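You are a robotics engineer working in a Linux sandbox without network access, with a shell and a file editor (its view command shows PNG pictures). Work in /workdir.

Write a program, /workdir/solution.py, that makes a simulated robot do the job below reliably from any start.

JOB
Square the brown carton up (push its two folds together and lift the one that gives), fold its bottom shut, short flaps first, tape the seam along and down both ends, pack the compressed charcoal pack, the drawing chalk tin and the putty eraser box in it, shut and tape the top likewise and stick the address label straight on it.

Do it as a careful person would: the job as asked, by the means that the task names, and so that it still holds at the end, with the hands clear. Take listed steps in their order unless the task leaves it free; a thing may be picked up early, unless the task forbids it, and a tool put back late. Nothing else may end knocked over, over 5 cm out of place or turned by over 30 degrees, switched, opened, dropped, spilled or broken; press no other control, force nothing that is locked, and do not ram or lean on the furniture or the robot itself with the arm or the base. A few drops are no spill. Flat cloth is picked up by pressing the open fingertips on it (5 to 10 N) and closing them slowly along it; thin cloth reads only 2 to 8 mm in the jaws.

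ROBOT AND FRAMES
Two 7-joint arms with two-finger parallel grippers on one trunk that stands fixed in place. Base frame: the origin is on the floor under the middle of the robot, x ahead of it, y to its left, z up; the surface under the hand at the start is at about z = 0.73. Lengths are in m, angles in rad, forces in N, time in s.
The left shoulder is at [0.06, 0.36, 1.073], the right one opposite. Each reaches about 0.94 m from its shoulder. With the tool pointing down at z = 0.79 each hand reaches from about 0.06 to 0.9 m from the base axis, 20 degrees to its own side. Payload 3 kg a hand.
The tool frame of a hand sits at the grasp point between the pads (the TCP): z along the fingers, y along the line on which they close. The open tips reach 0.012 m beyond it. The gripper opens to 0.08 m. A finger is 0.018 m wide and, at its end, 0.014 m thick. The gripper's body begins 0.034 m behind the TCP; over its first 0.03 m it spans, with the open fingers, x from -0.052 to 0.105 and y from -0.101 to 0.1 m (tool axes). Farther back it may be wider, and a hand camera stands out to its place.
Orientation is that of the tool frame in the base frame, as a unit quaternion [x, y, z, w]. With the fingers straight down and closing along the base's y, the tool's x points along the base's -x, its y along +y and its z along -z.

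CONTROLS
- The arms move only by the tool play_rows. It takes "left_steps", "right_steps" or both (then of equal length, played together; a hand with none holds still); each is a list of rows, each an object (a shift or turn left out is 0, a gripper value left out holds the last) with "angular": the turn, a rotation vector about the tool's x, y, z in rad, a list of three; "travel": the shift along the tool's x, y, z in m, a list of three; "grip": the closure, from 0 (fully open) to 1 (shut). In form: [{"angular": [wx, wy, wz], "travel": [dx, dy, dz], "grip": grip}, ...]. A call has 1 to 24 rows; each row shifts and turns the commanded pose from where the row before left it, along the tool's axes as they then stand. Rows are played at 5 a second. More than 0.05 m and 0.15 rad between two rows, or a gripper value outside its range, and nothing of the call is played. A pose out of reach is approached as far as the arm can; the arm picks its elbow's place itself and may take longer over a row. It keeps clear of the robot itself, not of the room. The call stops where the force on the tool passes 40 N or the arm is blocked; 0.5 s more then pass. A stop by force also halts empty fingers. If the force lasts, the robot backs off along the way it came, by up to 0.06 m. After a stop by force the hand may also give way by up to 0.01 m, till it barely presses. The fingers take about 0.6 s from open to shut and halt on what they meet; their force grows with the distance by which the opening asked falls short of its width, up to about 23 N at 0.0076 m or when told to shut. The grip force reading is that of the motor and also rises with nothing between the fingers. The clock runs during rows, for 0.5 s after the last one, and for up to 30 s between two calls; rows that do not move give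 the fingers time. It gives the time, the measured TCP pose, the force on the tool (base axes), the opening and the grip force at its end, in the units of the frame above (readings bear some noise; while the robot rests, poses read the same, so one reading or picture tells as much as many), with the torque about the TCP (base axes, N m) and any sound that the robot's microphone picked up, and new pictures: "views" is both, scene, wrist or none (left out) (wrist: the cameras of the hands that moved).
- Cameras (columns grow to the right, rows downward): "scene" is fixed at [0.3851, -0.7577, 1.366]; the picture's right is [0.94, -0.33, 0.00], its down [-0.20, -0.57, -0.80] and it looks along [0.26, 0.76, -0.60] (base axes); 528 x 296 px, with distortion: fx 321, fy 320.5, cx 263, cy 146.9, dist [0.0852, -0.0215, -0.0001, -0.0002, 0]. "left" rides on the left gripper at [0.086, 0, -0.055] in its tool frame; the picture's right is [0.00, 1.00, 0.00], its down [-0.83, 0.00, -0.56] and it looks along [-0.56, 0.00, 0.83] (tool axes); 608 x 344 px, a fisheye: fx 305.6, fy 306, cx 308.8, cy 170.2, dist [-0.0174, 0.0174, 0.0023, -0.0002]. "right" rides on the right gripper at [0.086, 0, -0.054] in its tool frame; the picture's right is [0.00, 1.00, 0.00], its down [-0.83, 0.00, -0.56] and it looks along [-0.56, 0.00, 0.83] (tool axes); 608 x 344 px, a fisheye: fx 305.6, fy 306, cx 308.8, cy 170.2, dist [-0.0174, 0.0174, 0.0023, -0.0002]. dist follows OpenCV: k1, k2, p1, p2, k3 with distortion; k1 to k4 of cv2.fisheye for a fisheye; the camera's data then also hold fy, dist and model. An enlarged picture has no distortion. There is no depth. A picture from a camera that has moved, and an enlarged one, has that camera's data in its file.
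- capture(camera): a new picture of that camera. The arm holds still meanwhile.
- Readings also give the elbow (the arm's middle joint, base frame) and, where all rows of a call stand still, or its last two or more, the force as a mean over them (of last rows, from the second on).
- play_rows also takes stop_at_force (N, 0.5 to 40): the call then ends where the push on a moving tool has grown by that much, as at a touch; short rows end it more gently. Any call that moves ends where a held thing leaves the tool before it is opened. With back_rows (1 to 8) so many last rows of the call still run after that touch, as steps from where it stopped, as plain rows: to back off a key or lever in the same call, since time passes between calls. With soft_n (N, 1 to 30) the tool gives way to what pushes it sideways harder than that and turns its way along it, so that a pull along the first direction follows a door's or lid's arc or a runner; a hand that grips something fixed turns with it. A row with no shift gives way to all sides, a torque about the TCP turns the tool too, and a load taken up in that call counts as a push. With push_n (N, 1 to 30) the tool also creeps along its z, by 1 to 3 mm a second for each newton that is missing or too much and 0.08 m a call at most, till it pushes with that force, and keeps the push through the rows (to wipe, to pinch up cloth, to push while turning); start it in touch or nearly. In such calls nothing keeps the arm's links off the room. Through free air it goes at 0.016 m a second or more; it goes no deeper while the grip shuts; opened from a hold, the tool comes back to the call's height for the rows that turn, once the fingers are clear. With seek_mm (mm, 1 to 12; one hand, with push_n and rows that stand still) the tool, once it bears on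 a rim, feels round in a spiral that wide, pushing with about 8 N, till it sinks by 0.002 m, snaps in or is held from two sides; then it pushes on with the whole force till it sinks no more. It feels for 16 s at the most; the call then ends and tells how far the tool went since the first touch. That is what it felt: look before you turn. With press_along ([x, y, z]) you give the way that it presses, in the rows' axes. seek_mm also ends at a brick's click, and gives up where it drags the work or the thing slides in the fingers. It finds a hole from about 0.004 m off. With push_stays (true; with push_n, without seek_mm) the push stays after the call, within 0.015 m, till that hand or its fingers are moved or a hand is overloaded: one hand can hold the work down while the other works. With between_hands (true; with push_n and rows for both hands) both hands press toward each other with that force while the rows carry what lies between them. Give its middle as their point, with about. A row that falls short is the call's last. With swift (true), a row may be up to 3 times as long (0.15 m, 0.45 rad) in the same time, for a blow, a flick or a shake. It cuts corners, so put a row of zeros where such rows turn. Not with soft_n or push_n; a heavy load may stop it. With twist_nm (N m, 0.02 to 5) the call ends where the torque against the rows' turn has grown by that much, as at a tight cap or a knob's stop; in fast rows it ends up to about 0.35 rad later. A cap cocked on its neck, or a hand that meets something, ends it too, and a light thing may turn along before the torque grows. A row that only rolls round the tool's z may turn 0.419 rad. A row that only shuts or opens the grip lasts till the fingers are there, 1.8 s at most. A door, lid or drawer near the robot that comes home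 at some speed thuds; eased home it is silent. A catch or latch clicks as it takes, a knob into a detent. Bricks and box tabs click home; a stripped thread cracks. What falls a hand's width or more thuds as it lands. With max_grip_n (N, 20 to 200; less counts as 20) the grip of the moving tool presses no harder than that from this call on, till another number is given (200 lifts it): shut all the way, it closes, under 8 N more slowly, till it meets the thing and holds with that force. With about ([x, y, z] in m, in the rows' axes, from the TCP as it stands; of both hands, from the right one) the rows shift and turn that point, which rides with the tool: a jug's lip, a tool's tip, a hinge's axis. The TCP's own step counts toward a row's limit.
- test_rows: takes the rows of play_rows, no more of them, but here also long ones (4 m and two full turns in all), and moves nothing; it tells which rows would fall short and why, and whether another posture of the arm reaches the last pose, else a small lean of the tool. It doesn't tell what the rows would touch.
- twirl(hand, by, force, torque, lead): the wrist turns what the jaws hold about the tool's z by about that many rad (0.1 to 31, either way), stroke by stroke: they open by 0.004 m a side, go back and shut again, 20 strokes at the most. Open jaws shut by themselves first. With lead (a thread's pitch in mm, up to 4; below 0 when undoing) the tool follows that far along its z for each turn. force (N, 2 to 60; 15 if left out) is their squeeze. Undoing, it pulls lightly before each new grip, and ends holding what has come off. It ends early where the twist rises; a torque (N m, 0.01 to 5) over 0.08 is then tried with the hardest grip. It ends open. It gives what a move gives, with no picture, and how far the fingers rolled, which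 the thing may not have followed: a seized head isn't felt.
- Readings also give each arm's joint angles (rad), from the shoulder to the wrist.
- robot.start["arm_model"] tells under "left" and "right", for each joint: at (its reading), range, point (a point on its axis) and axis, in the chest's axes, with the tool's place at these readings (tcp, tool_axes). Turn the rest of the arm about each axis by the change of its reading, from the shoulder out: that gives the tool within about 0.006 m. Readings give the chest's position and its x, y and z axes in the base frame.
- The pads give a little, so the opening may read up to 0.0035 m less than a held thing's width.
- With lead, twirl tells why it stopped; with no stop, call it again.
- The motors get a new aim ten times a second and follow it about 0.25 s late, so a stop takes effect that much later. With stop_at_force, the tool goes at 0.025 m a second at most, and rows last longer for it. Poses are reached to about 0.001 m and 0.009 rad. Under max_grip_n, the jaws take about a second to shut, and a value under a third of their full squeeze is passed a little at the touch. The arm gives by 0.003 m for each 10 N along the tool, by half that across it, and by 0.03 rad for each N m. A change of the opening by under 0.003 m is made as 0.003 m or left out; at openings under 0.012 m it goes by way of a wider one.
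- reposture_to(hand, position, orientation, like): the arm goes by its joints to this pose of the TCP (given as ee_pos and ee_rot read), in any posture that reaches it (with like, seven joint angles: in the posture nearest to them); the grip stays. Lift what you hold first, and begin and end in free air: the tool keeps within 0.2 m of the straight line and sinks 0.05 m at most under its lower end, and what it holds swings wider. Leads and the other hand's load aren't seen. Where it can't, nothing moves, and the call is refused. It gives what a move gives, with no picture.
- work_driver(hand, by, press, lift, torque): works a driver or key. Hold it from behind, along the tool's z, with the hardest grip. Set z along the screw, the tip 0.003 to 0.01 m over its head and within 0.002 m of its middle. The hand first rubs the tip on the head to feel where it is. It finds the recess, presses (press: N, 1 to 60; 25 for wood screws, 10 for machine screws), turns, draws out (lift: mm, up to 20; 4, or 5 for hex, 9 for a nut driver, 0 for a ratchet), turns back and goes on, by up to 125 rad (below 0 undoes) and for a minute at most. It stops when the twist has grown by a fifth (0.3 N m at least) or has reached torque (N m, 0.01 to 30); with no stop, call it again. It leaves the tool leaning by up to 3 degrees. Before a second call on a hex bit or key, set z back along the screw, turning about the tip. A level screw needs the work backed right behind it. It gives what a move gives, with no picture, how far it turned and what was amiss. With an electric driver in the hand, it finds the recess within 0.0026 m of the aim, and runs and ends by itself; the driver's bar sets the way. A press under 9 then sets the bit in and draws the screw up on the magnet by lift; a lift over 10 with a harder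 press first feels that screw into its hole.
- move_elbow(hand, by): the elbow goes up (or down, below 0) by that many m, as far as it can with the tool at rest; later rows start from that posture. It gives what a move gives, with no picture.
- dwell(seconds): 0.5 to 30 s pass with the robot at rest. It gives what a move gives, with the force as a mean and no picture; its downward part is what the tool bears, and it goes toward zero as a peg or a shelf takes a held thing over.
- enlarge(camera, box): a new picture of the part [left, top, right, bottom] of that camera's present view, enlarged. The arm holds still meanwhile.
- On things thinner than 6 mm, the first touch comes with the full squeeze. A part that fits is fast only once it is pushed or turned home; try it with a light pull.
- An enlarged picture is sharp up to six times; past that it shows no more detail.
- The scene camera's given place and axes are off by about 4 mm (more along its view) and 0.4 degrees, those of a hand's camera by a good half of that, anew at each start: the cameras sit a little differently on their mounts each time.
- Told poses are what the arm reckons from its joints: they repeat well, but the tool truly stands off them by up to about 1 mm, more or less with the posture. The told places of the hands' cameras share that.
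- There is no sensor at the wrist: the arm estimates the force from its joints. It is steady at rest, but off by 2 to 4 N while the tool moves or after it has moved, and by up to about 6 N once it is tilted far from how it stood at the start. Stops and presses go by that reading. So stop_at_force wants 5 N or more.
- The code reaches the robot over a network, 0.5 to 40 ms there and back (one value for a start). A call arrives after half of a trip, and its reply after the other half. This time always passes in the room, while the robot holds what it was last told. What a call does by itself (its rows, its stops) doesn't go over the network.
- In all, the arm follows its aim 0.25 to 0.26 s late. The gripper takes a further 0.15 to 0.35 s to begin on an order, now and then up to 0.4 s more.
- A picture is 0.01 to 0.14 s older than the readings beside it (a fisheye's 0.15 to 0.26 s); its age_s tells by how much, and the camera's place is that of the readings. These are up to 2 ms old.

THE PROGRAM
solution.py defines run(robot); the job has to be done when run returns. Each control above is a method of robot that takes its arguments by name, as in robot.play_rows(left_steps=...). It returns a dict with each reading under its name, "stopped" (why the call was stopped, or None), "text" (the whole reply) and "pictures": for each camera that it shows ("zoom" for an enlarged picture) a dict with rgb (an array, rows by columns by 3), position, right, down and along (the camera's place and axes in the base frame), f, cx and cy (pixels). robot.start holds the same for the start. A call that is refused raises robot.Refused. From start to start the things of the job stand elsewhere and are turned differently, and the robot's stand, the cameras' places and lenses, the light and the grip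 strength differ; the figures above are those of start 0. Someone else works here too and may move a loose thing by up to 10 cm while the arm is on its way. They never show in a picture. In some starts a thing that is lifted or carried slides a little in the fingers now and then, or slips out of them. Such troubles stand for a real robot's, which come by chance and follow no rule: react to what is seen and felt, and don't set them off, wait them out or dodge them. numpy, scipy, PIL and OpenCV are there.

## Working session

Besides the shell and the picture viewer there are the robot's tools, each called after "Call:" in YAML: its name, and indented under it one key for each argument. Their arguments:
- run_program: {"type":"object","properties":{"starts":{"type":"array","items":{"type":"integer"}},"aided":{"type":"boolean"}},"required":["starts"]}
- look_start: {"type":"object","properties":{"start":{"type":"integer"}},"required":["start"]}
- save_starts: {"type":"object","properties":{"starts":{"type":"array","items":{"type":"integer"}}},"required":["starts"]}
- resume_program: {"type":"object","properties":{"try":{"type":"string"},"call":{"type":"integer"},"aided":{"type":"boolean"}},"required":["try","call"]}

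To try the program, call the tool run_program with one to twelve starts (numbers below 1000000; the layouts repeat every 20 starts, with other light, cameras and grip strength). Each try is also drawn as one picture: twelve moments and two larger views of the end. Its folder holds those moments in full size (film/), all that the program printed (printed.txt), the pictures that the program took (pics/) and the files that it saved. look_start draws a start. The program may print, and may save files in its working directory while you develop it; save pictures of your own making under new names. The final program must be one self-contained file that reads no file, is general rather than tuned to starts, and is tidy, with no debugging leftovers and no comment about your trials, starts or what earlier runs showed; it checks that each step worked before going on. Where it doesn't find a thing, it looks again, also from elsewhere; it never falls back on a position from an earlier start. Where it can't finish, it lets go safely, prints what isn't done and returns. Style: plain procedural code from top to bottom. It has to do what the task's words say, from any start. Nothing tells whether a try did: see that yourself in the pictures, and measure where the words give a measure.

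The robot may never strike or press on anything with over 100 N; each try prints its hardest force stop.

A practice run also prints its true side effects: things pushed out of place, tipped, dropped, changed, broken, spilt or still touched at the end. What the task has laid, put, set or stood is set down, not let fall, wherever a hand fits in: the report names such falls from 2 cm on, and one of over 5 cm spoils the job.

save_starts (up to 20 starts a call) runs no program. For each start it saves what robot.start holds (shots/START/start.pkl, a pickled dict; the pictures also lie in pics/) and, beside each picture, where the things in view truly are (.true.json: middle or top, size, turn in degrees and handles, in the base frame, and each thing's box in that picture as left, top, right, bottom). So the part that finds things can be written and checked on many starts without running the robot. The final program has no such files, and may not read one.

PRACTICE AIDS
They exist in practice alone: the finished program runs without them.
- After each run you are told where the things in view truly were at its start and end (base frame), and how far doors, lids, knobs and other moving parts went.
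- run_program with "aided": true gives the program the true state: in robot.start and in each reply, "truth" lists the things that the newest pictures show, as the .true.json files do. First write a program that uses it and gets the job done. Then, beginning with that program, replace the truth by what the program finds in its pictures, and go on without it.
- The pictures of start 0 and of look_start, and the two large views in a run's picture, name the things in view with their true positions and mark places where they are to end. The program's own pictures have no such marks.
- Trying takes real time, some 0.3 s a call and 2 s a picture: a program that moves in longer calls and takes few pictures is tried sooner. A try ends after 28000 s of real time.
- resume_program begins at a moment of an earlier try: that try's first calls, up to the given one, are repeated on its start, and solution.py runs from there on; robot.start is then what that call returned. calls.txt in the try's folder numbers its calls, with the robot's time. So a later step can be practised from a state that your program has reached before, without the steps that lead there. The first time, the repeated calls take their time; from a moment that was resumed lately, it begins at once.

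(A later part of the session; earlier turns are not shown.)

```bash
cd /workdir; sed -n 1,380p src/e_steps.py
```

```text
# ---------------------------------------------------------------- making room

def survey():
    """Finds the flat carton and the free part of the table, and learns how the hands' cameras sit."""
    travel({LEFT: shift(0.38, -0.08, 1.12) @ DOWN, RIGHT: shift(0.38, -0.55, 1.12) @ DOWN})
    overview = pictures(HANDS)
    flat = search(overview, "brown", flat_shape, (0.62, -0.2, -90), 0.25, range(-90, 90, 10), 0.02)
    flat, match = fit(overview, "brown", flat_shape, flat, (0.03, 0.03, 10))
    STATE["carton"] = flat
    flat = find_flat()
    views = overview + STATE["views"] + look_at((*flat[:2], TABLE), HANDS, 105, 0.45, 46)
    numbers, match = fit(views, "brown", flat_shape, flat, (0.03, 0.03, 10), mounts=True)
    expect(match > LIKELY, "the pictures of the flat carton do not agree")
    STATE["mount"] = {hand: mount_error(error) for hand, error in zip(HANDS, numbers[3:].reshape(2, 6))}
    plan_places(overview, numbers[:3])


def find_flat():
    """The flat carton, turned so that x leads past the slot in its upper layer to the fold that lifts."""
    x, y, yaw = find_carton(flat_shape, (), (), 0)
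    slot = np.array([[(along, side * across, 0.01) for along in np.arange(-0.038, -0.022, 0.001)]
                     for across in np.arange(0.06, 0.115, 0.005) for side in (-1, 1)])
    depth = []
    for end in (0, 180):
        light = np.concatenate([sample(view, "light", apply(placed(x, y, TABLE, yaw + end), slot)) for view in STATE["views"]])
        depth.append(np.nanmean(np.ptp(light, axis=1)))
    if depth[1] > depth[0]:
        STATE["carton"], _ = fit(STATE["views"], "brown", flat_shape, (x, y, wrap(yaw + 180)), (0.03, 0.03, 10))
    return STATE["carton"]


def plan_places(overview, flat):
    """Sets the places for each part of the work by the table's edges and the things on its left."""
    xs, ys = np.arange(0.3, 0.9, 0.005), np.arange(-1.1, 0.3, 0.005)
    grid = np.stack(np.meshgrid(xs, ys, TABLE, indexing="ij"), axis=-1)[:, :, 0]
    left, right = (sample(view, "green", grid) for view in overview)
    patch = np.ones((5, 5), np.uint8)
    green = cv2.morphologyEx((np.fmax(left, right) > 0.5).astype(np.uint8), cv2.MORPH_OPEN, patch)
    expect(green.sum() > 2000, "the table is not seen")
    front = np.percentile(xs[green.argmax(axis=0)][green.any(axis=0)], 20)
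    near = (xs > front + 0.02) & (xs < max(0.74, front + 0.25))
    right_edge = np.median(ys[green[near].argmax(axis=1)])

    on_flat = (np.abs(apply(np.linalg.inv(placed(flat[0], flat[1], 0, flat[2])), grid)[..., :2])
               < (FLAT_HALF + 0.008, ON_FLAPS + 0.008)).all(axis=-1)
    taken = cv2.morphologyEx(((left < 0.5) & ~on_flat & (ys > flat[1])).astype(np.uint8), cv2.MORPH_OPEN, patch)
    limit = min(ys[taken[near].any(axis=0)], default=ys[-1])

    STATE["place"] = {"flat": (max(0.62, front + 0.155), min(limit, 0.1) - 0.12 - FLAT_HALF, -90),
                      "folding": (max(0.59, front + 0.09), min(-0.16, limit - 0.155), ASKEW),
                      "taping": (max(0.62, front + 0.125), min(-0.17, limit - 0.215), 0),
                      "packing": (max(0.56, front + 0.08), min(-0.17, limit - 0.22), 0),
                      "turned": (max(0.56, front + 0.145), min(-0.22, limit - 0.29), 0),
                      "aside": (front + 0.225, max(right_edge + 0.113, min(-0.647, limit - 0.717)), 0)}
    STATE["tape gun"] = search(overview[1:], "red", gun_shape, (front + 0.2, -0.5, 0), 0.25, range(-180, 180, 15), 0.01)
    STATE["address label"] = (front + 0.28, limit + 0.12, 0)
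    STATE.update({name: (front + 0.12, limit + 0.11, 90) for name in GOODS})


def gun_grasp(x, y, yaw):
    return gun_frame(x, y, yaw) @ GUN_GRIP


def handle_in_view():
    return colour_map(pictures([RIGHT])[0], "red") > 0.5


def take_gun():
    found = hover_over(RIGHT, "tape gun", "red", gun_shape, lambda *gun: raised(gun_grasp(*gun), 0.17), 0.056)
    STATE["place"].setdefault("gun's own", found)
    grasp = gun_grasp(*found)
    move(RIGHT, raised(grasp, 0.055))
    expect(not move(RIGHT, grasp, touch=12), "the hand met something over the tape gun's handle")
    expect(seize(RIGHT, "tape gun", 0.017, 0.027), "the tape gun's handle is not in the jaws")
    STATE["gun grip"], STATE["seated"] = GUN_GRIP, handle_in_view()
    move(RIGHT, raised(grasp, 0.025), speed=0.08)


def lay_gun(place):
    grasp = gun_grasp(*STATE["place"][place])
    travel({RIGHT: raised(grasp, 0.025)}, 0)
    move(RIGHT, raised(grasp, -0.001), touch=10)
    release(RIGHT, 0.056)
    STATE["tape gun"] = STATE["place"][place]
    move(RIGHT, raised(grasp, 0.17))


def gun_aside():
    rest(LEFT)
    take_gun()
    lay_gun("aside")


def lay_out_flat():
    """Slides the flat carton under two fingertips to where both its folds can be reached."""
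    goal = STATE["place"]["flat"]
    for _ in range(6):
        x, y, yaw = find_flat()
        swing = np.clip(wrap(goal[2] - yaw), -90, 90)
        if np.hypot(x - goal[0], y - goal[1]) < 0.015 and abs(swing) < 6:
            return

        def press(x, y, heading):
            return fingertip((x, y, TABLE + 0.0045), turn(Z, heading))

        start, inner = press(x, y, -swing / 2), min(x, goal[0])
        travel({LEFT: REST[LEFT], RIGHT: raised(start, 0.03)}, gap=JAWS)
        move(RIGHT, start, speed=0.03)
        radius = 0.0004 * abs(swing)      # card that is kept sliding turns more easily
        circle = [press(inner + radius * (cos(360 * share) - 1), goal[1] + radius * sin(360 * share), swing * (share - 0.5))
                  for share in np.linspace(0, 1, 9)]
        move(RIGHT, *circle, press(*goal[:2], swing / 2), speed=0.08, spin=25)
        move(RIGHT, raised(aim(RIGHT), 0.03), speed=0.08)
        STATE["carton"] = (*goal[:2], yaw + swing)
    raise Trouble("the flat carton does not slide into place")


# ---------------------------------------------------------------- making up the carton

def squeeze_force(frame):
    return (force(RIGHT) - force(LEFT)) @ frame[:3, 0] / 2


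def break_folds_open(near, lean):
    """Pushes the two folds together and lifts the far one. Tells whether it gave."""
    def flat_pose(hand, squeeze, lift=0.0):
        if hand == LEFT:
            return near @ near_fold_stop(2, squeeze)
        point = (2 * FLAT_HALF - squeeze, 0, CARD + 2 * HALF_WIDTH * sin(2) + lift)
        return near @ fingertip(point, turn(Y, lean) @ turn(Z, 90), 0, -FOLD_GAP / 2)

    def rising_pose(hand, corner, squeeze):
        return near @ (near_fold_stop(corner, squeeze) if hand == LEFT else far_fold_lift(corner, squeeze, lean=lean))

    travel({hand: raised(flat_pose(hand, -0.011), 0.025) for hand in HANDS}, gap=FOLD_GAP)
    expect(not both(flat_pose, [(-0.011,)], touch=12), "a hand met something beside the flat carton")
    idle = squeeze_force(near)
    both(flat_pose, [(0.003,), (0.003, 0.018)], speed=0.025)
    for squeeze in np.arange(0.005, 0.022, 0.002):
        both(flat_pose, [(squeeze, 0.018)], speed=0.025)
        if squeeze_force(near) - idle > 22:
            break
    both(rising_pose, [(14, squeeze), (20, squeeze / 2), (26, 0.001)], speed=0.05)
    if squeeze_force(near) - idle < 10:
        return True
    both(flat_pose, [(0.005, 0.03), (0.003,), (-0.011,)], speed=0.05)
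    return False


def square_up():
    """Opens the flat carton into a tube, and bends it past square so that it springs back to square."""
    lay_out_flat()
    x, y, yaw = STATE["carton"]
    near = placed(x, y, TABLE, yaw) @ shift(-FLAT_HALF)
    expect(any(break_folds_open(near, lean) for lean in (25, 20, 30)), "neither fold of the flat carton gives")

    def pose(hand, corner, press=0.0):
        slid = near @ shift(np.interp(corner, (40, 90), (0, 0.04)))
        return slid @ (near_fold_stop(corner) if hand == LEFT else far_fold_lift(corner, press=press))

    both(pose, [(corner,) for corner in (33, 40, 50, 55, 60, 70, 80, 90)], speed=0.075)
    move(RIGHT, pose(RIGHT, 90, 0.003), speed=0.015)
    move(LEFT, *[near @ shift(-back, 0, up) @ np.linalg.inv(near) @ aim(LEFT) for back, up in ((0.02, 0), (0.06, 0.08), (0.2, 0.25))])
    move(RIGHT, *[pose(RIGHT, corner, 0.003) for corner in range(95, 136, 5)], speed=0.05)
    call("dwell", seconds=8)
    move(RIGHT, *[pose(RIGHT, corner, 0.0025) for corner in range(130, 89, -5)], speed=0.05)
    move(RIGHT, pose(RIGHT, 90, -0.008), speed=0.01)
    STATE["carton"] = (*apply(near, (HALF_LENGTH + 0.055, 0, 0))[:2], yaw)
    corner = find_carton(lying_shape, (90,), (20,), 0.08)[3]
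    expect(abs(corner - 90) < 12, "the carton does not stay square")


def stand_up():
    """Takes the lying tube by its upper flap and stands it on end, its bottom flaps up."""
    x, y, yaw, corner = find_carton(lying_shape, (90,), (20,), 0.08)
    goal = STATE["place"]["folding"]
    start = lying_frame(x, y, yaw, corner) @ shift(HALF_WIDTH * cos(corner)) @ flap_pinch(1, 0)
    end = placed(goal[0], goal[1], TABLE + ON_FLAPS, ASKEW) @ flap_pinch(1, 0)
    rest(RIGHT)
    travel({LEFT: start @ shift(z=-0.05)}, gap=0.056)
    move(LEFT, start, speed=0.1)
    pinch_flap(LEFT)

    between = np.array([min(goal[0], 0.58), goal[1] + 0.03])
    path = []
    for pitch, share, room in ((15, 0, 0.003), (30, 0, 0.008), (45, 0, 0.01), (60, 0, 0.01),
                               (75, 0.1, 0.012), (90, 0.4, 0.015), (90, 1, 0.015)):
        height = TABLE + room + ON_FLAPS * sin(pitch) + (HALF_WIDTH + CARD) * cos(pitch)
        pose = placed(0, 0, height, yaw + share * (ASKEW - yaw)) @ turn(X, 90 - pitch) @ flap_pinch(1, 0)
        pose[:2, 3] = start[:2, 3] + (between - start[:2, 3]) * pitch / 90 + (end[:2, 3] - between) * share
        path.append(pose)
    move(LEFT, *path, speed=0.1, spin=28)
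    move(LEFT, end, speed=0.025)
    release_flap(LEFT)
    STATE.update(carton=goal, flaps=(0, 0, 0, 0), upright=False)
    find_box()


def pinch_flap(hand):
    expect(seize(hand, "carton", 0.0015, 0.006), "the flap is not in the jaws")


def release_flap(hand):
    release(hand, 0.04)
    move(hand, aim(hand) @ shift(z=-0.05))


def box_frame(x, y, yaw):
    return placed(x, y, TABLE + (ON_BOTTOM if STATE["upright"] else ON_FLAPS), yaw)


def find_box():
    """The frame of the carton as it stands. Notes how far its upper flaps are folded in."""
    shape = upright_shape if STATE["upright"] else standing_shape
    numbers = find_carton(shape, (90, *STATE["flaps"]), (4, 10, 10, 10, 10), 0.07 if STATE["upright"] else 0.14)
    STATE["flaps"] = tuple(numbers[4:])
    return box_frame(*numbers[:3])


def carton_is_at(place, distance, angle):
    x, y, yaw = np.subtract(STATE["carton"], STATE["place"][place])
    return np.hypot(x, y) < distance and abs(yaw) < angle


def carry(place):
    """Takes the standing carton by its right flap to a place."""
    find_box()
    if carton_is_at(place, 0.012, 5):
        return
    start, goal = np.array(STATE["carton"]), np.array(STATE["place"][place])
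    grasp = flap_pinch(-1, -STATE["flaps"][1])
    lift = 0 if STATE["packed"] else 0.004
    travel({LEFT: REST[LEFT], RIGHT: box_frame(*start) @ grasp @ shift(z=-0.05)}, gap=0.048)
    move(RIGHT, box_frame(*start) @ grasp, speed=0.1)
    pinch_flap(RIGHT)
    move(RIGHT, *[raised(box_frame(*spot), lift) @ grasp for spot in np.linspace(start, goal, 5)],
         box_frame(*goal) @ grasp, speed=0.075, spin=23)
    release_flap(RIGHT)
    STATE["carton"] = goal
    find_box()
    expect(carton_is_at(place, 0.03, 12), "the carton did not follow the hand")


def fold_short_flaps():
    """Both hands bend the short flaps well past level, so that they spring back to level."""
    carry("folding")
    box = box_frame(*STATE["carton"])

    def pose(hand, angle):
        return box @ short_flap_push(hand, angle)

    travel({hand: raised(pose(hand, -25), 0.05) for hand in HANDS}, TABLE + 0.33, JAWS)
    both(pose, [(angle,) for angle in (-25, *range(0, 111, 10))], speed=0.05)
    for gap in (JAWS, 0.066, 0.052, 0.038, 0.0235):
        play({hand: [box @ short_flap_pinch(hand)] for hand in HANDS}, speed=0.05, gap=gap)
    call("dwell", seconds=8)
    for gap in (0.04, 0.06, JAWS):
        play({hand: [aim(hand)] for hand in HANDS}, gap=gap)
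    both(pose, [(angle,) for angle in range(110, 59, -10)], speed=0.1)
    STATE["flaps"] = (*STATE["flaps"][:2], 88, 88)
    find_box()
    expect(min(STATE["flaps"][2:]) > 70, "a short flap does not stay down")


def fold_long_flaps():
    carry("taping")
    box = box_frame(*STATE["carton"])
    first = min(STATE["flaps"][:2]) - 22

    def pose(hand, angle):
        return box @ long_flap_push(hand, angle, np.interp(angle, (0, 90), (0.06, 0.05)))

    travel({hand: box @ long_flap_push(hand, first, 0.11) for hand in HANDS}, gap=0.072)
    both(pose, [(angle,) for angle in np.linspace(first, 94, 11)], speed=0.05)
    call("dwell", seconds=8)
    both(pose, [(angle,) for angle in (75, 60, 45, 30)], speed=0.1)
    STATE["flaps"] = (53, 53, 88, 88)
    find_box()
    expect(min(STATE["flaps"][:2]) > 40, "a long flap does not stay down")


def slide_carton(goal):
    """Draws the carton along under two fingertips on its shut flaps."""
    start = box_frame(*STATE["carton"])
    travel({LEFT: start @ seam_hold(0.06, 0), RIGHT: REST[RIGHT]}, gap=0.064)
    move(LEFT, start @ seam_hold(-0.007, 0), box_frame(*goal) @ seam_hold(-0.007, 0), box_frame(*goal) @ seam_hold(0.06, 0),
         speed=0.04, spin=15)
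    STATE["carton"] = goal
    find_box()


def clearing():
    return np.add(STATE["place"]["aside"][:2], (0, 0.08))


def slide_gun(x, y, yaw):
    """Slides the lying tape gun under two fingertips to the free part of the table, and swings its handle round."""
    def press(x, y, heading, height=-0.006):
        return placed(x, y, TABLE + 2 * ROLL_HEIGHT + height, heading) @ fingertip(0 * Z, turn(Y, -lean_to_reach(x, y)), FINGER_HALF)

    swing = np.clip(-yaw, -90, 90)
    travel({RIGHT: press(x, y, 0, 0.03)}, gap=0.05)
    move(RIGHT, press(x, y, 0), speed=0.03)
    move(RIGHT, press(x, clearing()[1], 0), press(*clearing(), 0), press(*clearing(), swing), press(*clearing(), swing, 0.04),
         speed=0.08, spin=25)
    STATE["tape gun"] = (*clearing(), yaw + swing)


def turn_gun_over(x, y, yaw, tilt, pitch):
    """Turns a fallen tape gun from its wrong side up on to its roll, or from its roll down on to its right side."""
    standing, facing = abs(sin(tilt)) > 0.7, abs(yaw) < 110
    frame = gun_frame(x, y, yaw, tilt)
    point = frame[:3, 3] + (ROLL_RADIUS - TIP) * Z if standing else apply(frame, HANDLE - 0.025 * X)
    upright = placed(*point, yaw if facing else yaw + 180) @ DOWN
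    grasp = shift(*point) @ turn(Y, -lean_to_reach(*point[:2])) @ shift(*-point) @ upright
    travel({RIGHT: grasp @ shift(z=-0.06)}, gap=JAWS)
    expect(not move(RIGHT, grasp, touch=12), "the hand met something over the fallen tape gun")
    expect(seize(RIGHT, "tape gun", 0.015, 0.07), "the fallen tape gun is not in the jaws")

    tip = 52 if standing else 80
    yaw = -30 if facing else -80
    end = gun_frame(*clearing(), yaw, tilt + tip) @ np.linalg.inv(frame) @ upright
    end = raised(end, max(0, TABLE + 0.105 * sin(tip) - 0.034 * cos(tip) - end[2, 3]))
    move(RIGHT, raised(grasp, 0.03), within_reach(RIGHT, shift(0, clearing()[1] - y, 0.03) @ grasp), speed=0.1)
    travel({RIGHT: raised(end, 0.02)}, TABLE + 0.13)
    move(RIGHT, end, touch=10)
    release(RIGHT, JAWS)
    STATE["tape gun"] = (*clearing(), yaw + pitch)
    move(RIGHT, aim(RIGHT) @ shift(z=-0.07), speed=0.04)


def ready_gun():
    """Leaves the tape gun on its side, with its handle toward the robot and room round it."""
    for _ in range(8):
        rest(LEFT)
        x, y, yaw, tilt, pitch = find_gun()
        grips = apply(gun_frame(x, y, yaw, tilt, pitch), [0 * Z, HANDLE])
        away = np.add(STATE["place"]["packing"], (0, 0.1, 0))
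        if grips[:, 1].max() > STATE["carton"][1] - HALF_WIDTH - 0.125 and STATE["carton"][1] < away[1] - 0.03:
            slide_carton(away)
        elif abs(sin(tilt)) < 0.7 and (abs(wrap(yaw)) > 75 or lean_to_reach(*grips[1, :2]) > 0):
            slide_gun(x, y, wrap(yaw))
        elif cos(tilt) < 0.7:
            turn_gun_over(x, y, wrap(yaw), tilt, pitch)
        else:
            return
    raise Trouble("the tape gun cannot be set right")


def taped_share(box, points):
    """The share of some points on the carton's middle line that are more orange than the card beside them."""
    gains = []
    for view in STATE["views"]:
        middle, left, right = sample(view, "blue", apply(box, [np.add(points, (0, aside, 0)) for aside in (0, 0.045, -0.045)]))
        gains.append((left + right) / 2 - middle)
    return np.mean(np.fmax.reduce(gains) > 0.1)


def gun_pose(along, height, lean, aside=0.0):
    return box_frame(*STATE["carton"]) @ shift(y=-aside) @ roller_at(along, height, lean) @ STATE["gun grip"]


def roll(*spots, **options):
    move(RIGHT, *[gun_pose(*spot) for spot in spots], **options)
    expect(reading(RIGHT, "opening") < 0.0245, "the tape gun has twisted in the jaws")


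def press_on_wall(end, height, lean):
    """Brings the roller against an end wall till it presses. Tells where it is aimed then."""
    idle = reading(RIGHT, "moment")[1]
    lever = (roller_at(0, 0, lean) @ shift(*HANDLE))[2, 3] - LID
    for along in end * np.arange(0.118, 0.111, -0.002):
        roll(*[(along, height, lean)] * 2, speed=0.03)
        print("PRESS", along, round(end * (idle - reading(RIGHT, "moment")[1]) / lever, 1), reading(RIGHT, "opening"), reading(RIGHT, "grasp_force"))
        if end * (idle - reading(RIGHT, "moment")[1]) / lever > 4:
            break
    return along


def press_on_lid(along):
```

```bash
cd /workdir; sed -n 381,740p src/e_steps.py; cat src/z_dbg.py
```

```text
    """Lowers the roller till it presses. That tells where along its handle the gun is held."""
    idle = force(RIGHT)[2]
    for height in np.arange(0.012, -0.003, -0.0015):
        roll(*[(along, height, 0)] * 2)
        if force(RIGHT)[2] - idle > 6:
            STATE["gun grip"] = shift(0.009 - height) @ STATE["gun grip"]
            return
    raise Trouble("the roller does not meet the carton")


def cut_tape(along, height):
    """Tilts the gun back till its blade parts the tape."""
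    STATE["heard"] = ""
    for lean in (46, 41, 37, 33, 29):
        roll((along - 0.005, height, lean), spin=15)
        if "snap" in STATE["heard"]:
            break
    roll((-0.14, height, lean), (-0.17, -0.03, 30), (-0.17, 0.06, 30), speed=0.1)


def run_gun(gun_place):
    """The left hand holds the flaps down while the right one runs the gun up the far wall, along and down the near one."""
    box = box_frame(*STATE["carton"])
    beside = gun_grasp(box[0, 3] + 0.075, box[1, 3] - 0.27, 0)
    travel({LEFT: box @ seam_hold(0.06)}, gap=0.064)
    move(LEFT, box @ seam_hold(-0.007), speed=0.05)
    take_gun()
    move(RIGHT, raised(beside, 0.025), raised(beside, 0.11), gun_pose(0.09, -0.03, 0, 0.22))
    roll((0.145, -0.03, 0, 0.15), (0.145, -0.03, 0), *[(0.135, -TAPE_END, 0)] * 2)
    moved = (handle_in_view() ^ STATE["seated"]).sum() / STATE["seated"].sum()
    print("SEATED", moved, reading(RIGHT, "opening"))
    expect(moved < 0.1, "the tape gun has slid in the jaws", Slip)
    wall = press_on_wall(1, -TAPE_END, 0)
    roll((wall, 0.003, 0), (0.116, 0.012, 0), (0.108, 0.015, 0), (0.103, 0.015, 0), (0.103, 0.015, 0), speed=0.04)
    press_on_lid(0.103)
    roll((0.06, 0.009, 0), speed=0.04)

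    move(LEFT, box @ seam_hold(0.007), speed=0.02)
    move(LEFT, box @ shift(-0.02) @ seam_hold(0.06), box @ shift(y=0.12) @ side_hold(0.06), box @ side_hold(0.02))
    move(LEFT, box @ side_hold(-0.009), speed=0.03)
    roll((0, 0.009, 0), (-0.06, 0.007, 25), (-0.106, 0.004, 62), (-0.121, 0.004, 62), (-0.128, -0.001, 62),
         *[(-0.129, -0.009, 62)] * 2, speed=0.05, spin=23)
    wall = press_on_wall(-1, -0.009, 62)
    roll((wall, -TAPE_END, 62), speed=0.04)
    cut_tape(wall, -TAPE_END)
    STATE["flaps"] = (90, 90, 90, 90)
    move(LEFT, box @ side_hold(0.015), speed=0.05)
    move(LEFT, box @ shift(y=0.1) @ side_hold(0.11))
    move(RIGHT, gun_pose(-0.17, 0.06, 30, 0.2), raised(beside, 0.15), raised(beside, 0.025))
    lay_gun(gun_place)


def seam_is_taped():
    box = find_box()
    seam = [(along, 0, LID) for along in np.arange(-0.1, 0.101, 0.01)]
    end = [(-HALF_LENGTH - CARD, 0, LID - down) for down in np.arange(0.012, 0.036, 0.003)]
    print("SHARES", [taped_share(box, strip) for strip in (seam, end)])
    return min(taped_share(box, strip) for strip in (seam, end)) > 0.9


def tape_seam(gun_place):
    if seam_is_taped():
        return
    ready_gun()
    if not carton_is_at("taping", 0.025, 12):
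        slide_carton(STATE["place"]["taping"])
    run_gun(gun_place)
    expect(seam_is_taped(), "the tape does not cover the seam and its end")


def gun_back():
    for _ in range(3):
        ready_gun()
        distance, angle = apart(gun_frame(*STATE["tape gun"]), gun_frame(*STATE["place"]["gun's own"]))
        if distance < 0.02 and angle < 12:
            return
        take_gun()
        lay_gun("gun's own")
    raise Trouble("the tape gun does not come to lie in its place")


def turn_over():
    """Both hands squeeze the long walls between their fingertips and roll the carton onto its taped bottom."""
    start = np.array(STATE["carton"])
    goal = np.array([*STATE["place"]["turned"][:2], start[2]])
    high = 0.112
    low = ON_FLAPS + LID - high

    def pose(hand, height, gap, roll, lean):
        x, y, yaw = start + (goal - start) * roll / 180
        return placed(x, y, TABLE + height, yaw) @ wall_press(hand, gap, roll, lean)

    travel({hand: pose(hand, 0.26, 0.05, 0, 45) for hand in HANDS}, gap=0.068)
    both(pose, [(high + 0.03, 0.025, 0, 30), (high, 0.01, 0, 12)])
    both(pose, [(high, -0.005, 0, 12)], speed=0.03)
    both(pose, [(0.13, -0.005, 0, 12), (0.18, -0.005, 0, 0)], speed=0.075, spin=23)
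    both(pose, [(0.18, -0.005, roll, 0) for roll in range(15, 181, 15)], spin=28)
    both(pose, [(0.14, -0.005, 180, -12), (low + 0.01, -0.005, 180, -12)], speed=0.1, spin=23)
    both(pose, [(low - 0.001, -0.005, 180, -12), (low, 0.01, 180, -12)], speed=0.02)
    both(pose, [(low + 0.02, 0.04, 180, -22), (0.25, 0.08, 180, -22)])
    STATE.update(carton=goal, flaps=(0, 0, 0, 0), upright=True)
    find_box()


def spread_long_flaps():
    """Bends the long flaps outward, so that a hand fits between them."""
    carry("packing")
    box = box_frame(*STATE["carton"])

    def pose(hand, outward, reach=0.06):
        return box @ long_flap_spread(hand, outward, reach)

    travel({hand: raised(pose(hand, -18), 0.05) for hand in HANDS}, gap=0.072)
    both(pose, [(-18, 0.066)], speed=0.1)
    both(pose, [(outward,) for outward in (0, 15, 30, 45, 60, 75, 85)], speed=0.075)
    call("dwell", seconds=6)
    both(pose, [(outward,) for outward in (70, 55, 40, 25)], speed=0.1)
    STATE["flaps"] = (-49, -49, 0, 0)
    find_box()
    expect(max(STATE["flaps"][:2]) < -35, "a long flap does not stay open")


# ---------------------------------------------------------------- packing and labelling

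def find_label():
    find_small(LEFT, "address label", "white", sheet_shape(*LABEL_SIZE, LABEL_TOP))


def goods_frame(name):
    x, y, yaw = STATE[name]
    return placed(x, y, STATE["foot"].get(name, LABEL_TOP), wrap(yaw - 45, 180) + 45)


def stack_top():
    return TABLE + CARD + sum(GOODS[name][1][2] for name in STATE["packed"])


def find_dropped(name):
    """Finds out from two sides whether a thing has come to lie on the board, on the table or in the carton."""
    views = []
    for heading, distance, reach in ((0, 0.38, 0.2), (60, 0.38, 0.2), (-30, 0.45, 0.3), (90, 0.45, 0.3)):
        views = views[-1:] + look_at((*STATE[name][:2], TABLE + 0.03), [LEFT], heading, distance, 64)
        if len(views) > 1:
            fits = {foot: spot(views, GOODS[name][0], goods_shape(name, foot), STATE[name], (0.03, 0.03, 20),
                               reach, range(-90, 90, 15), 0.01) for foot in (BOARD, TABLE, stack_top())}
            foot = max(fits, key=lambda foot: fits[foot][1])
            if fits[foot][1] > LIKELY:
                STATE[name], STATE["foot"][name] = fits[foot][0], foot
                return
    raise Trouble(f"the {name} is not to be seen")


def way_clear(name, neighbours, margin):
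    """The shortest shift of a thing, along its own axes, that leaves room for the fingers beside it."""
    length, width, _ = GOODS[name][1]
    needed = np.array([(x, side * (width / 2 + 0.024), 0) for x in (-0.012, 0.012) for side in (-1, 1)]
                      + [(x, side * (width / 2 - margin), 0) for x in np.linspace(-length / 2, length / 2, 5) for side in (-1, 1)])
    shifts = sorted(((x / 400, y / 400, 0) for x in range(-24, 25) for y in range(-20, 21)), key=np.linalg.norm)
    for step in shifts:
        if not any((np.abs(apply(np.linalg.inv(frame) @ goods_frame(name), needed + step)[:, :2]) < half + margin).all(axis=1).any()
                   for frame, half in neighbours):
            return step
    raise Trouble(f"there is no room to take the {name}")


def neighbours_of(name, views):
    """The frames and half sizes of what stands round a thing. The label counts as larger: it is up where the fingers widen."""
    neighbours = [(goods_frame("address label"), np.divide(LABEL_SIZE, 2) + 0.013)]
    for other, (colour, size) in GOODS.items():
        if other != name and other not in STATE["packed"]:
            numbers, match = spot(views, colour, goods_shape(other, BOARD), STATE[other], (0.03, 0.03, 20), 0.13, range(-90, 90, 15), 0.01)
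            if match > LIKELY:
                STATE[other] = numbers
                neighbours.append((goods_frame(other), np.divide(size[:2], 2)))
    STATE.setdefault("board", np.mean([STATE[other][0] for other in GOODS]))
    return neighbours


def take_goods(name, hold):
    """Picks a thing up; where a neighbour is too close to it, first slides it clear under the fingertips."""
    colour, (_, width, height) = GOODS[name]
    foot = STATE["foot"][name]

    def grasp_of(x, y, yaw):
        return shift(x, y, foot + 0.012) @ turn(Y, bank) @ placed(0, 0, -0.012, wrap(yaw - 45, 180) + 45) @ hold

    def on_top(step, clearance):
        return goods_frame(name) @ fingertip(np.add(step, (0, 0, height + clearance)), shift())

    for _ in range(4):
        neighbours = neighbours_of(name, find_small(LEFT, name, colour, goods_shape(name, foot)))
        bank = 3 * np.sign(STATE["board"] - STATE[name][0]) * (foot == BOARD)     # to clear the board's rim
        grasp = grasp_of(*hover_over(LEFT, name, colour, goods_shape(name, foot),
                                     lambda *item: raised(grasp_of(*item), 0.12), width + 0.016))
        if any(way_clear(name, neighbours, 0)):
            step = way_clear(name, neighbours, 0.003)
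            move(LEFT, on_top(0 * Z, 0.025), gap=0.016)
            move(LEFT, on_top(0 * Z, 0.004), speed=0.04)
            move(LEFT, on_top(0 * Z, -0.0015), speed=0.007)
            move(LEFT, on_top(step, -0.0015), on_top(step, 0.01), speed=0.015)
            continue
        move(LEFT, raised(grasp, 0.025))
        move(LEFT, grasp, touch=10)
        if tool(LEFT)[2, 3] < grasp[2, 3] + 0.004 and seize(LEFT, name, width - 0.005, width + 0.005):
            move(LEFT, raised(grasp, 0.03), speed=0.075)
            return
        set_jaws(LEFT, width + 0.016)
    raise Trouble(f"the {name} does not come into the jaws")


def pack(name):
    """Sets a thing on the stack in the carton's middle, where the short flaps swing past it."""
    colour, (_, width, height) = GOODS[name]
    hold = fingertip((0, 0, height - 0.011), turn(Y, 15 if len(STATE["packed"]) < 2 else 10))
    if name not in STATE["foot"]:
        find_box()
        find_dropped(name)
    rest(RIGHT)
    if not STATE["packed"]:
        find_label()
    take_goods(name, hold)

    x, y, yaw = STATE["carton"]
    inside = placed(x, y, stack_top(), yaw + 90) @ shift(0.003)
    travel({LEFT: raised(inside @ hold, 0.08)}, TABLE + 0.22)
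    move(LEFT, raised(inside @ hold, 0.02), speed=0.05)
    move(LEFT, raised(inside @ hold, -0.0005), touch=8)
    release(LEFT, width + 0.016)
    STATE[name] = (x, y, yaw + 90)
    del STATE["foot"][name]
    move(LEFT, raised(inside @ hold, 0.08), speed=0.075)
    travel({LEFT: raised(inside @ hold, 0.17)}, 0, JAWS)
    _, match = fit(pictures([LEFT]), colour, goods_shape(name, stack_top()), STATE[name], (0.03, 0.03, 20))
    expect(match > 0.3, f"the {name} is not seen in the carton")
    STATE["packed"].append(name)


def stick_label():
    """Takes the label by the tab that overhangs its feeder, lays it on the left flap and presses it on."""
    name = "address label"
    box = box_frame(*STATE["carton"])

    def grasp_of(x, y, yaw):
        return label_hold(placed(x, y, LABEL_TOP + 0.003, wrap(yaw, 180)) @ shift(-LABEL_TAB / 2), 48)

    def hover_of(*label):
        return raised(grasp_of(*label) @ shift(z=-0.07), 0.06)

    rest(RIGHT)
    find_label()
    grasp = grasp_of(*hover_over(LEFT, name, "white", sheet_shape(*LABEL_SIZE, LABEL_TOP), hover_of, JAWS))
    move(LEFT, grasp @ shift(z=-0.04))
    move(LEFT, grasp, speed=0.05)
    expect(seize(LEFT, name, -0.001, 0.003), "the jaws met something at the label")
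    back = turn(Z, wrap(STATE[name][2], 180))
    move(LEFT, shift(*apply(back, (-0.01, 0, 0.03))) @ grasp, speed=0.04)
    move(LEFT, shift(*apply(back, (-0.04, 0, 0.12))) @ grasp, speed=0.1)

    top = box @ shift(0, HALF_WIDTH / 2, LID)

    def lay(slope, pitch):
        return label_hold(top @ shift(0.05 - 2 * LABEL_TAB * cos(slope), 0, 0.002 + 2 * LABEL_TAB * sin(slope)), pitch)

    travel({LEFT: raised(lay(50, 42), 0.015)}, TABLE + 0.24)
    move(LEFT, lay(50, 42), lay(35, 48), lay(20, 53), lay(10, 55), lay(0, 55), speed=0.04, spin=14)
    release(LEFT, 0.016)
    move(LEFT, shift(*top[:3, :3] @ (-0.036, 0, 0.006)) @ aim(LEFT), speed=0.02)
    move(LEFT, shift(*top[:3, :3] @ (-0.02, 0, 0.08)) @ aim(LEFT))

    def press(along, height):
        return top @ fingertip((along, 0, height), turn(X, -10))

    travel({LEFT: press(LABEL_TAB, 0.02)}, TABLE + 0.16, 0)
    for along in (LABEL_TAB, 0, -LABEL_TAB):
        move(LEFT, press(along, 0.015))
        move(LEFT, press(along, -0.005), speed=0.025)
        call("dwell", seconds=1)
        move(LEFT, press(along, 0.015), speed=0.04)

    box = find_box()
    top = box @ shift(0, HALF_WIDTH / 2, LID)
    label, match = spot(STATE["views"], "white", sheet_shape(*LABEL_SIZE, top[2, 3]), (*top[:2, 3], yaw_of(top)), (0.03, 0.03, 20))
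    expect(match > LIKELY and abs(wrap(label[2] - yaw_of(box), 180)) < 8, "the label is not straight on the carton")


# ---------------------------------------------------------------- the job

def let_go():
    """Sets down whatever a hand holds, and takes the hands clear."""
    if STATE["held"][RIGHT] == "tape gun":
        above = raised(aim(RIGHT), 0.08)
        move(RIGHT, above, shift(y=min(0, STATE["carton"][1] - 0.22 - above[1, 3])) @ above, speed=0.08)
        lay_gun("aside")
    for hand in HANDS:
        if STATE["held"][hand]:
            move(hand, raised(aim(hand), -0.3), touch=6)
            STATE["foot"].pop(STATE["held"][hand], None)
            STATE[STATE["held"][hand]] = (*tool(hand)[:2, 3], STATE[STATE["held"][hand]][2])
            release(hand, JAWS)
    lifted = {hand: within_reach(hand, raised(tool(hand), 0.01)) for hand in HANDS}
    play({hand: [pose, within_reach(hand, pose @ shift(z=-0.03))] for hand, pose in lifted.items()}, speed=0.08)
    rest(*HANDS)


JOB = (("find the carton", survey),
       ("put the tape gun aside", gun_aside),
       ("lay the flat carton out", lambda: None),
       ("square the carton up", square_up),
       ("stand the carton on end", stand_up),
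       ("fold the bottom's short flaps", fold_short_flaps),
       ("fold the bottom's long flaps", fold_long_flaps),
       ("tape the bottom", lambda: tape_seam("aside")),
       ("turn the carton over", turn_over),
       ("open the top", spread_long_flaps),
       *((f"pack the {name}", lambda name=name: pack(name)) for name in GOODS),
       ("fold the top's short flaps", fold_short_flaps),
       ("fold the top's long flaps", fold_long_flaps),
       ("tape the top", lambda: tape_seam("gun's own")),
       ("stick the label on", stick_label),
       ("put the tape gun back", gun_back),
       ("take the hands clear", lambda: rest(*HANDS)))


def begin(robot):
    STATE.update(robot=robot, readings=dict(robot.start), heard="", packed=[], green={}, held=dict.fromkeys(HANDS),
                 width={}, foot=dict.fromkeys(GOODS, BOARD),
                 mount={hand: np.eye(4) for hand in HANDS})
    STATE["aim"] = {hand: tool(hand) for hand in HANDS}
    STATE["arm model"] = robot.start["arm_model"]


def trouble_in(step):
    try:
        step()
    except Trouble as trouble:
        print("Trouble:", trouble)
        return trouble
    return None


def attempt(step):
    """Tries a step till it works. Slips come by chance, so they count for less than other troubles."""
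    patience = 12
    while patience > 0:
        trouble = trouble_in(step)
        if trouble is None:
            return True
        patience -= 1 if isinstance(trouble, Slip) else 3
        if trouble_in(let_go):
            trouble_in(let_go)
    return False


def run(robot):
    begin(robot)
    for index, (_, step) in enumerate(JOB):
        if not attempt(step):
            print("Not done:", "; ".join(name for name, _ in JOB[index:]))
            return
    print("The carton is packed, taped and labelled.")


# ================================================================ development only
import pickle, base64, time, traceback
np.set_printoptions(suppress=True, linewidth=170, precision=3)
import builtins
ARM_MODEL={'left': {'at': [0.12863, 0.07767, 0.09966, 2.02284, -0.00942, 1.04161, 0.23335], 'range': [[-2.86234, 2.86234], [-1.72788, 1.72788], [-2.86234, 2.86234], [0.10472, 3.03687], [-2.86234, 2.86234], [-0.57596, 3.12414], [-3.64774, 2.07694]], 'point': [[0.06, 0.36, 0.0], [0.06, 0.36, 0.0], [0.0843, 0.3569, 0.315], [0.1644, 0.3382, 0.3087], [0.5277, 0.2529, 0.186], [0.5277, 0.2529, 0.186], [0.6133, 0.2327, 0.079]], 'axis': [[0.0, 0.0, -1.0], [0.1283, 0.9917, 0.0], [-0.0769, 0.01, -0.997], [0.226, 0.9741, -0.0077], [-0.8399, 0.1989, 0.5049], [0.2307, 0.973, 0.0004], [-0.0001, -0.0004, 1.0]], 'slides': [False, False, False, False, False, False, False], 'tcp': [0.6133, 0.2327, -0.021], 'tool_axes': [[-1.0, -0.0006, -0.0001], [-0.0006, 1.0, 0.0004], [0.0001, 0.0004, -1.0]]}, 'right': {'at': [0.08063, 0.05061, 0.06475, 2.00311, -0.00401, 1.08786, 0.14643], 'range': [[-2.86234, 2.86234], [-1.72788, 1.72788], [-2.86234, 2.86234], [0.10472, 3.03687], [-2.86234, 2.86234], [-0.57596, 3.12414], [-3.64774, 2.07694]], 'point': [[0.06, -0.36, 0.0], [0.06, -0.36, 0.0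], [0.0759, -0.3587, 0.3156], [0.1574, -0.3468, 0.3114], [0.5318, -0.2916, 0.2063], [0.5318, -0.2916, 0.2063], [0.6189, -0.2787, 0.0993]], 'axis': [[0.0, 0.0, 1.0], [-0.0805, 0.9968, 0.0], [0.0504, 0.0041, 0.9987], [-0.1449, 0.9894, 0.0033], [0.8762, 0.1298, -0.4642], [-0.1467, 0.9892, -0.0002], [0.0003, -0.0002, -1.0]], 'slides': [False, False, False, False, False, False, False], 'tcp': [0.6189, -0.2787, -0.0007], 'tool_axes': [[-1.0, -0.0008, -0.0003], [-0.0008, 1.0, -0.0002], [0.0003, -0.0002, -1.0]]}}
_dbgf = open('dbg.txt', 'w')
def print(*a):
    t = ' '.join(str(x) for x in a); _dbgf.write(t + '\n'); _dbgf.flush()
    if t.startswith(('Trouble', 'Not done', 'The carton is', 'Traceback', 'end #', '!')): builtins.print(('[%s #%d] ' % (DBG.get('step'), DBG['n']) + t)[:900 if t.startswith('Traceback') else 170])
DBG = {'n': FIRST_CALL, 'T': {}, 'fresh': {}, 'k': 0, 'log': []}
_call, _make_view, _fit, _attempt, _begin, _run, _spot, _plan, _play = call, make_view, fit, attempt, begin, run, spot, plan_places, play
SHORT = {'brown': 'brown carton', 'red': 'red tape gun', 'gun': 'red tape gun', 'print': 'compressed charcoal pack', 'teal': 'drawing chalk tin', 'yellow': 'putty eraser box', 'white': 'address label'}
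def note(r):
    tr = r.get('truth')
    if tr:
        tr = tr['things'] if isinstance(tr, dict) else tr
        DBG['fresh'] = {t['name']: t for t in tr}; DBG['T'].update(DBG['fresh'])
def call(control, **a):
    r = _call(control, **a); DBG['n'] += 1; note(r)
    extra = [l for l in r['text'].split('\n') if l and not l.startswith(('time', 'left_', 'right_', 'chest', 'left joints', 'right joints', 'truth'))]
    import sys
    f = sys._getframe(1); names = []
    while f and len(names) < 3:
        if f.f_code.co_name not in ('play', 'move', 'both', '<listcomp>', '<lambda>', 'attempt', 'trouble_in', 'run', '<genexpr>'): names.append('%s:%d' % (f.f_code.co_name, f.f_lineno))
        f = f.f_back
    DBG['log'].append('%d t%.0f %s %s | %s | %s | %s' % (DBG['n'], r.get('time', 0), control[:4], '<'.join(names[:2]), ' '.join('%s%s F%s o%.4f E%s' % (h[0].upper(), reading(h, 'ee_pos'), reading(h, 'contact_force'), reading(h, 'opening'), np.round(reading(h, 'elbow'), 2)) for h in HANDS if control == 'dwell' or h + '_steps' in a or a.get('hand') == h), angles(), ' '.join(extra)[:200]))
    if extra and 'stop_at_force' not in a and control != 'capture': print('   #%d' % DBG['n'], names[0], ' '.join(extra)[:160])
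    return r
def angles():
    T = DBG['fresh']; c = T.get('brown carton')
    s = ' '.join(''.join(w[0] for w in k.split()[2:]) + '=%.0f' % t['now'] for k, t in sorted(T.items()) if 'now' in t and abs(t['now']) > 1.5 and 'back wall' not in k and 'right wall' not in k)
    return s + (' c%s y%.0f t%.0f' % (c['centre'], c['yaw'], c['tilt']) if c else '')
def make_view(hand, picture, tool, opening):
    v = _make_view(hand, picture, tool, opening); DBG['k'] += 1; v['id'] = DBG['n']
    p = {k: x for k, x in picture.items() if k != 'rgb'}
    pickle.dump(dict(hand=hand, picture=p, tool=tool, opening=opening, truth=DBG['fresh'], mount=STATE['mount'], green=dict(STATE['green'])), open('view%03d.pkl' % DBG['n'], 'wb'))
    return v
def true_pose(colour, shape):
    T = DBG['fresh']; t = T.get(SHORT[colour])
    if not t: return None
    x, y, a = *t['centre'][:2], t['yaw']
    if colour in ('red', 'gun'): return x + 0.0355 * cos(a) - 0.0085 * sin(a), y + 0.0355 * sin(a) + 0.0085 * cos(a), a
    if colour == 'white': return x, y, a + 90
    if shape is flat_shape: return x + 0.08 * cos(a), y + 0.08 * sin(a), a
    if shape in (standing_shape, upright_shape):
        b = T.get('brown carton back wall')
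        return b and ((x + b['centre'][0]) / 2, (y + b['centre'][1]) / 2, a)
    return x, y, a
def fit(views, colour, shape, guess, spread, mounts=False):
    t0 = time.process_time(); n, q = _fit(views, colour, shape, guess, spread, mounts); t = true_pose(colour, shape)
    print('  fit %s %s %s q%.2f (%.3f %.3f %.1f)%s%s' % (views[0].get('id'), colour, getattr(shape, '__name__', '')[:4].strip('<lam') if colour != 'brown' else shape.__name__[:4], q, *n[:3], ' ' + str(np.round(n[3:]).astype(int)) if len(n) > 3 and not mounts else '',
          ' err %.1f %.1f %.1f' % ((n[0] - t[0]) * 1000, (n[1] - t[1]) * 1000, wrap(n[2] - t[2], 180)) if t else ''), angles().split(' c[')[0] if len(n) > 3 and t and not mounts else '')
    if mounts: print('  mounts', (n[3:].reshape(2, 6) * [1000, 1000, 1000, 1, 1, 1]).round(1).tolist())
    return n, q
def plan_places(*a):
    _plan(*a); print('  places', {k: tuple(round(float(x), 3) for x in v[:2]) for k, v in STATE['place'].items()})
def begin(robot):
    robot.start.setdefault('arm_model', ARM_MODEL)
    _begin(robot); note(robot.start)
    if RESUME: STATE.update(pickle.loads(base64.b64decode(RESUME)))
    if RESUME and RESYNC: STATE['aim'] = {h: tool(h) for h in HANDS}
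class Stop(Exception): pass
def attempt(step, *a, **k):
    index = DBG['step'] = DBG.get('step', -1) + 1
    if index is not None:
        if index < FIRST: return True
        if index > LAST: raise Stop()
        pickle.dump({k: v for k, v in STATE.items() if k not in ('robot', 'readings', 'views', 'heard')}, open('state_%02d_%d.pkl' % (index, DBG['n']), 'wb'))
        print('== %d %s  #%d t%.0f' % (index, JOB[index][0], DBG['n'], STATE['readings']['time']))
    return _attempt(step, *a, **k)
def run(robot):
    try: _run(robot)
    except Stop: pickle.dump({k: v for k, v in STATE.items() if k not in ('robot', 'readings', 'views', 'heard')}, open('state_%02d_%d.pkl' % (LAST + 1, DBG['n']), 'wb'))
    except Exception: print(traceback.format_exc())
    print('end #%d t%.0f cpu %.0f' % (DBG['n'], STATE['readings']['time'], time.process_time()))
    open('log.txt', 'w').write('\n'.join(DBG['log']) + '\n')
```

```bash
cd /workdir; ls runs | tail -20; ls runs/087_start32; ls runs/087_start32/film; cat tile.py; cat lg; cat ed.py
```

```text
082_start11
083_start11
084_start22
084_start24
084_start25
084_start26
084_start27
084_start28
084_start30
084_start31
085_start31
086_start24
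087_start22
087_start23
087_start26
087_start27
087_start31
087_start32
087_start37
087_start39
calls.txt
dbg.txt
film
film.png
log.txt
pics
printed.txt
solution.py
state_00_0.pkl
state_01_10.pkl
state_02_24.pkl
state_03_24.pkl
state_04_61.pkl
state_05_80.pkl
state_06_102.pkl
state_07_126.pkl
state_08_174.pkl
state_09_201.pkl
state_10_225.pkl
state_11_255.pkl
state_12_272.pkl
state_13_289.pkl
state_14_323.pkl
state_15_345.pkl
state_16_395.pkl
state_17_426.pkl
state_18_430.pkl
view002.pkl
view003.pkl
view006.pkl
view007.pkl
view009.pkl
view010.pkl
view015.pkl
view019.pkl
view029.pkl
view030.pkl
view040.pkl
view041.pkl
view060.pkl
view061.pkl
view065.pkl
view066.pkl
view079.pkl
view080.pkl
view083.pkl
view084.pkl
view101.pkl
view102.pkl
view105.pkl
view106.pkl
view117.pkl
view118.pkl
view125.pkl
view126.pkl
view128.pkl
view129.pkl
view133.pkl
view137.pkl
view141.pkl
view145.pkl
view173.pkl
view174.pkl
view200.pkl
view201.pkl
view203.pkl
view204.pkl
view214.pkl
view215.pkl
view224.pkl
view225.pkl
view228.pkl
view232.pkl
view234.pkl
view242.pkl
view244.pkl
view255.pkl
view259.pkl
view261.pkl
view272.pkl
view276.pkl
view278.pkl
view289.pkl
view293.pkl
view294.pkl
view304.pkl
view305.pkl
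view322.pkl
view323.pkl
view326.pkl
view327.pkl
view336.pkl
view337.pkl
view344.pkl
view345.pkl
view347.pkl
view348.pkl
view352.pkl
view356.pkl
view360.pkl
view364.pkl
view394.pkl
view395.pkl
view398.pkl
view400.pkl
view425.pkl
view426.pkl
view430.pkl
00_0s.png
01_36s.png
02_60s.png
03_101s.png
04_132s.png
05_193s.png
06_244s.png
07_342s.png
08_429s.png
09_595s.png
10_703s.png
11_792s.png
import sys,cv2,numpy as np,os
# tile.py out cols cellw files...
out,cols,w=sys.argv[1],int(sys.argv[2]),int(sys.argv[3])
ims=[]
for f in sys.argv[4:]:
    im=cv2.imread(f)
    if im is None: continue
    im=cv2.resize(im,(w,int(im.shape[0]*w/im.shape[1])),interpolation=cv2.INTER_AREA if w<im.shape[1] else cv2.INTER_CUBIC)
    cv2.putText(im,os.path.basename(f)[:-4],(3,14),0,0.45,(0,255,255),1); ims.append(im)
rows=[]
for i in range(0,len(ims),cols):
    r=ims[i:i+cols]; h=max(x.shape[0] for x in r)
    row=np.zeros((h,w*cols,3),np.uint8)
    for j,x in enumerate(r): row[:x.shape[0],j*w:(j+1)*w]=x
    rows.append(row)
cv2.imwrite(out,np.vstack(rows))
#!/bin/sh
# lg <try> <from> <to> [pattern]: compact log
awk -v a=$2 -v b=$3 '$1>=a && $1<=b' /workdir/runs/$1*/log.txt | grep -v ' capt ' | grep -E "${4:-.}" | sed 's/E\[[^]]*\]//g; s/<[a-z<][^|]*//; s/; the commanded pose.*//; s/, /,/g; s/  */ /g; s/ play / /; s/stops so far: [0-9]*//' | cut -c1-250
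def sub(f,a,b,n=1):
    s=open(f).read(); assert s.count(a)>=1,(f,a); assert n!=1 or s.count(a)==1,(f,a,s.count(a)); open(f,'w').write(s.replace(a,b))
def cut(f,a,b,new):
    s=open(f).read(); assert s.count(a)==1,(a,s.count(a)); i=s.index(a); j=s.index(b,i+1); open(f,'w').write(s[:i]+new+s[j:])
A,B,C,D,S=('/workdir/src/%s.py'%n for n in ('a_head','b_shapes','c_robot','d_vision','e_steps'))
```

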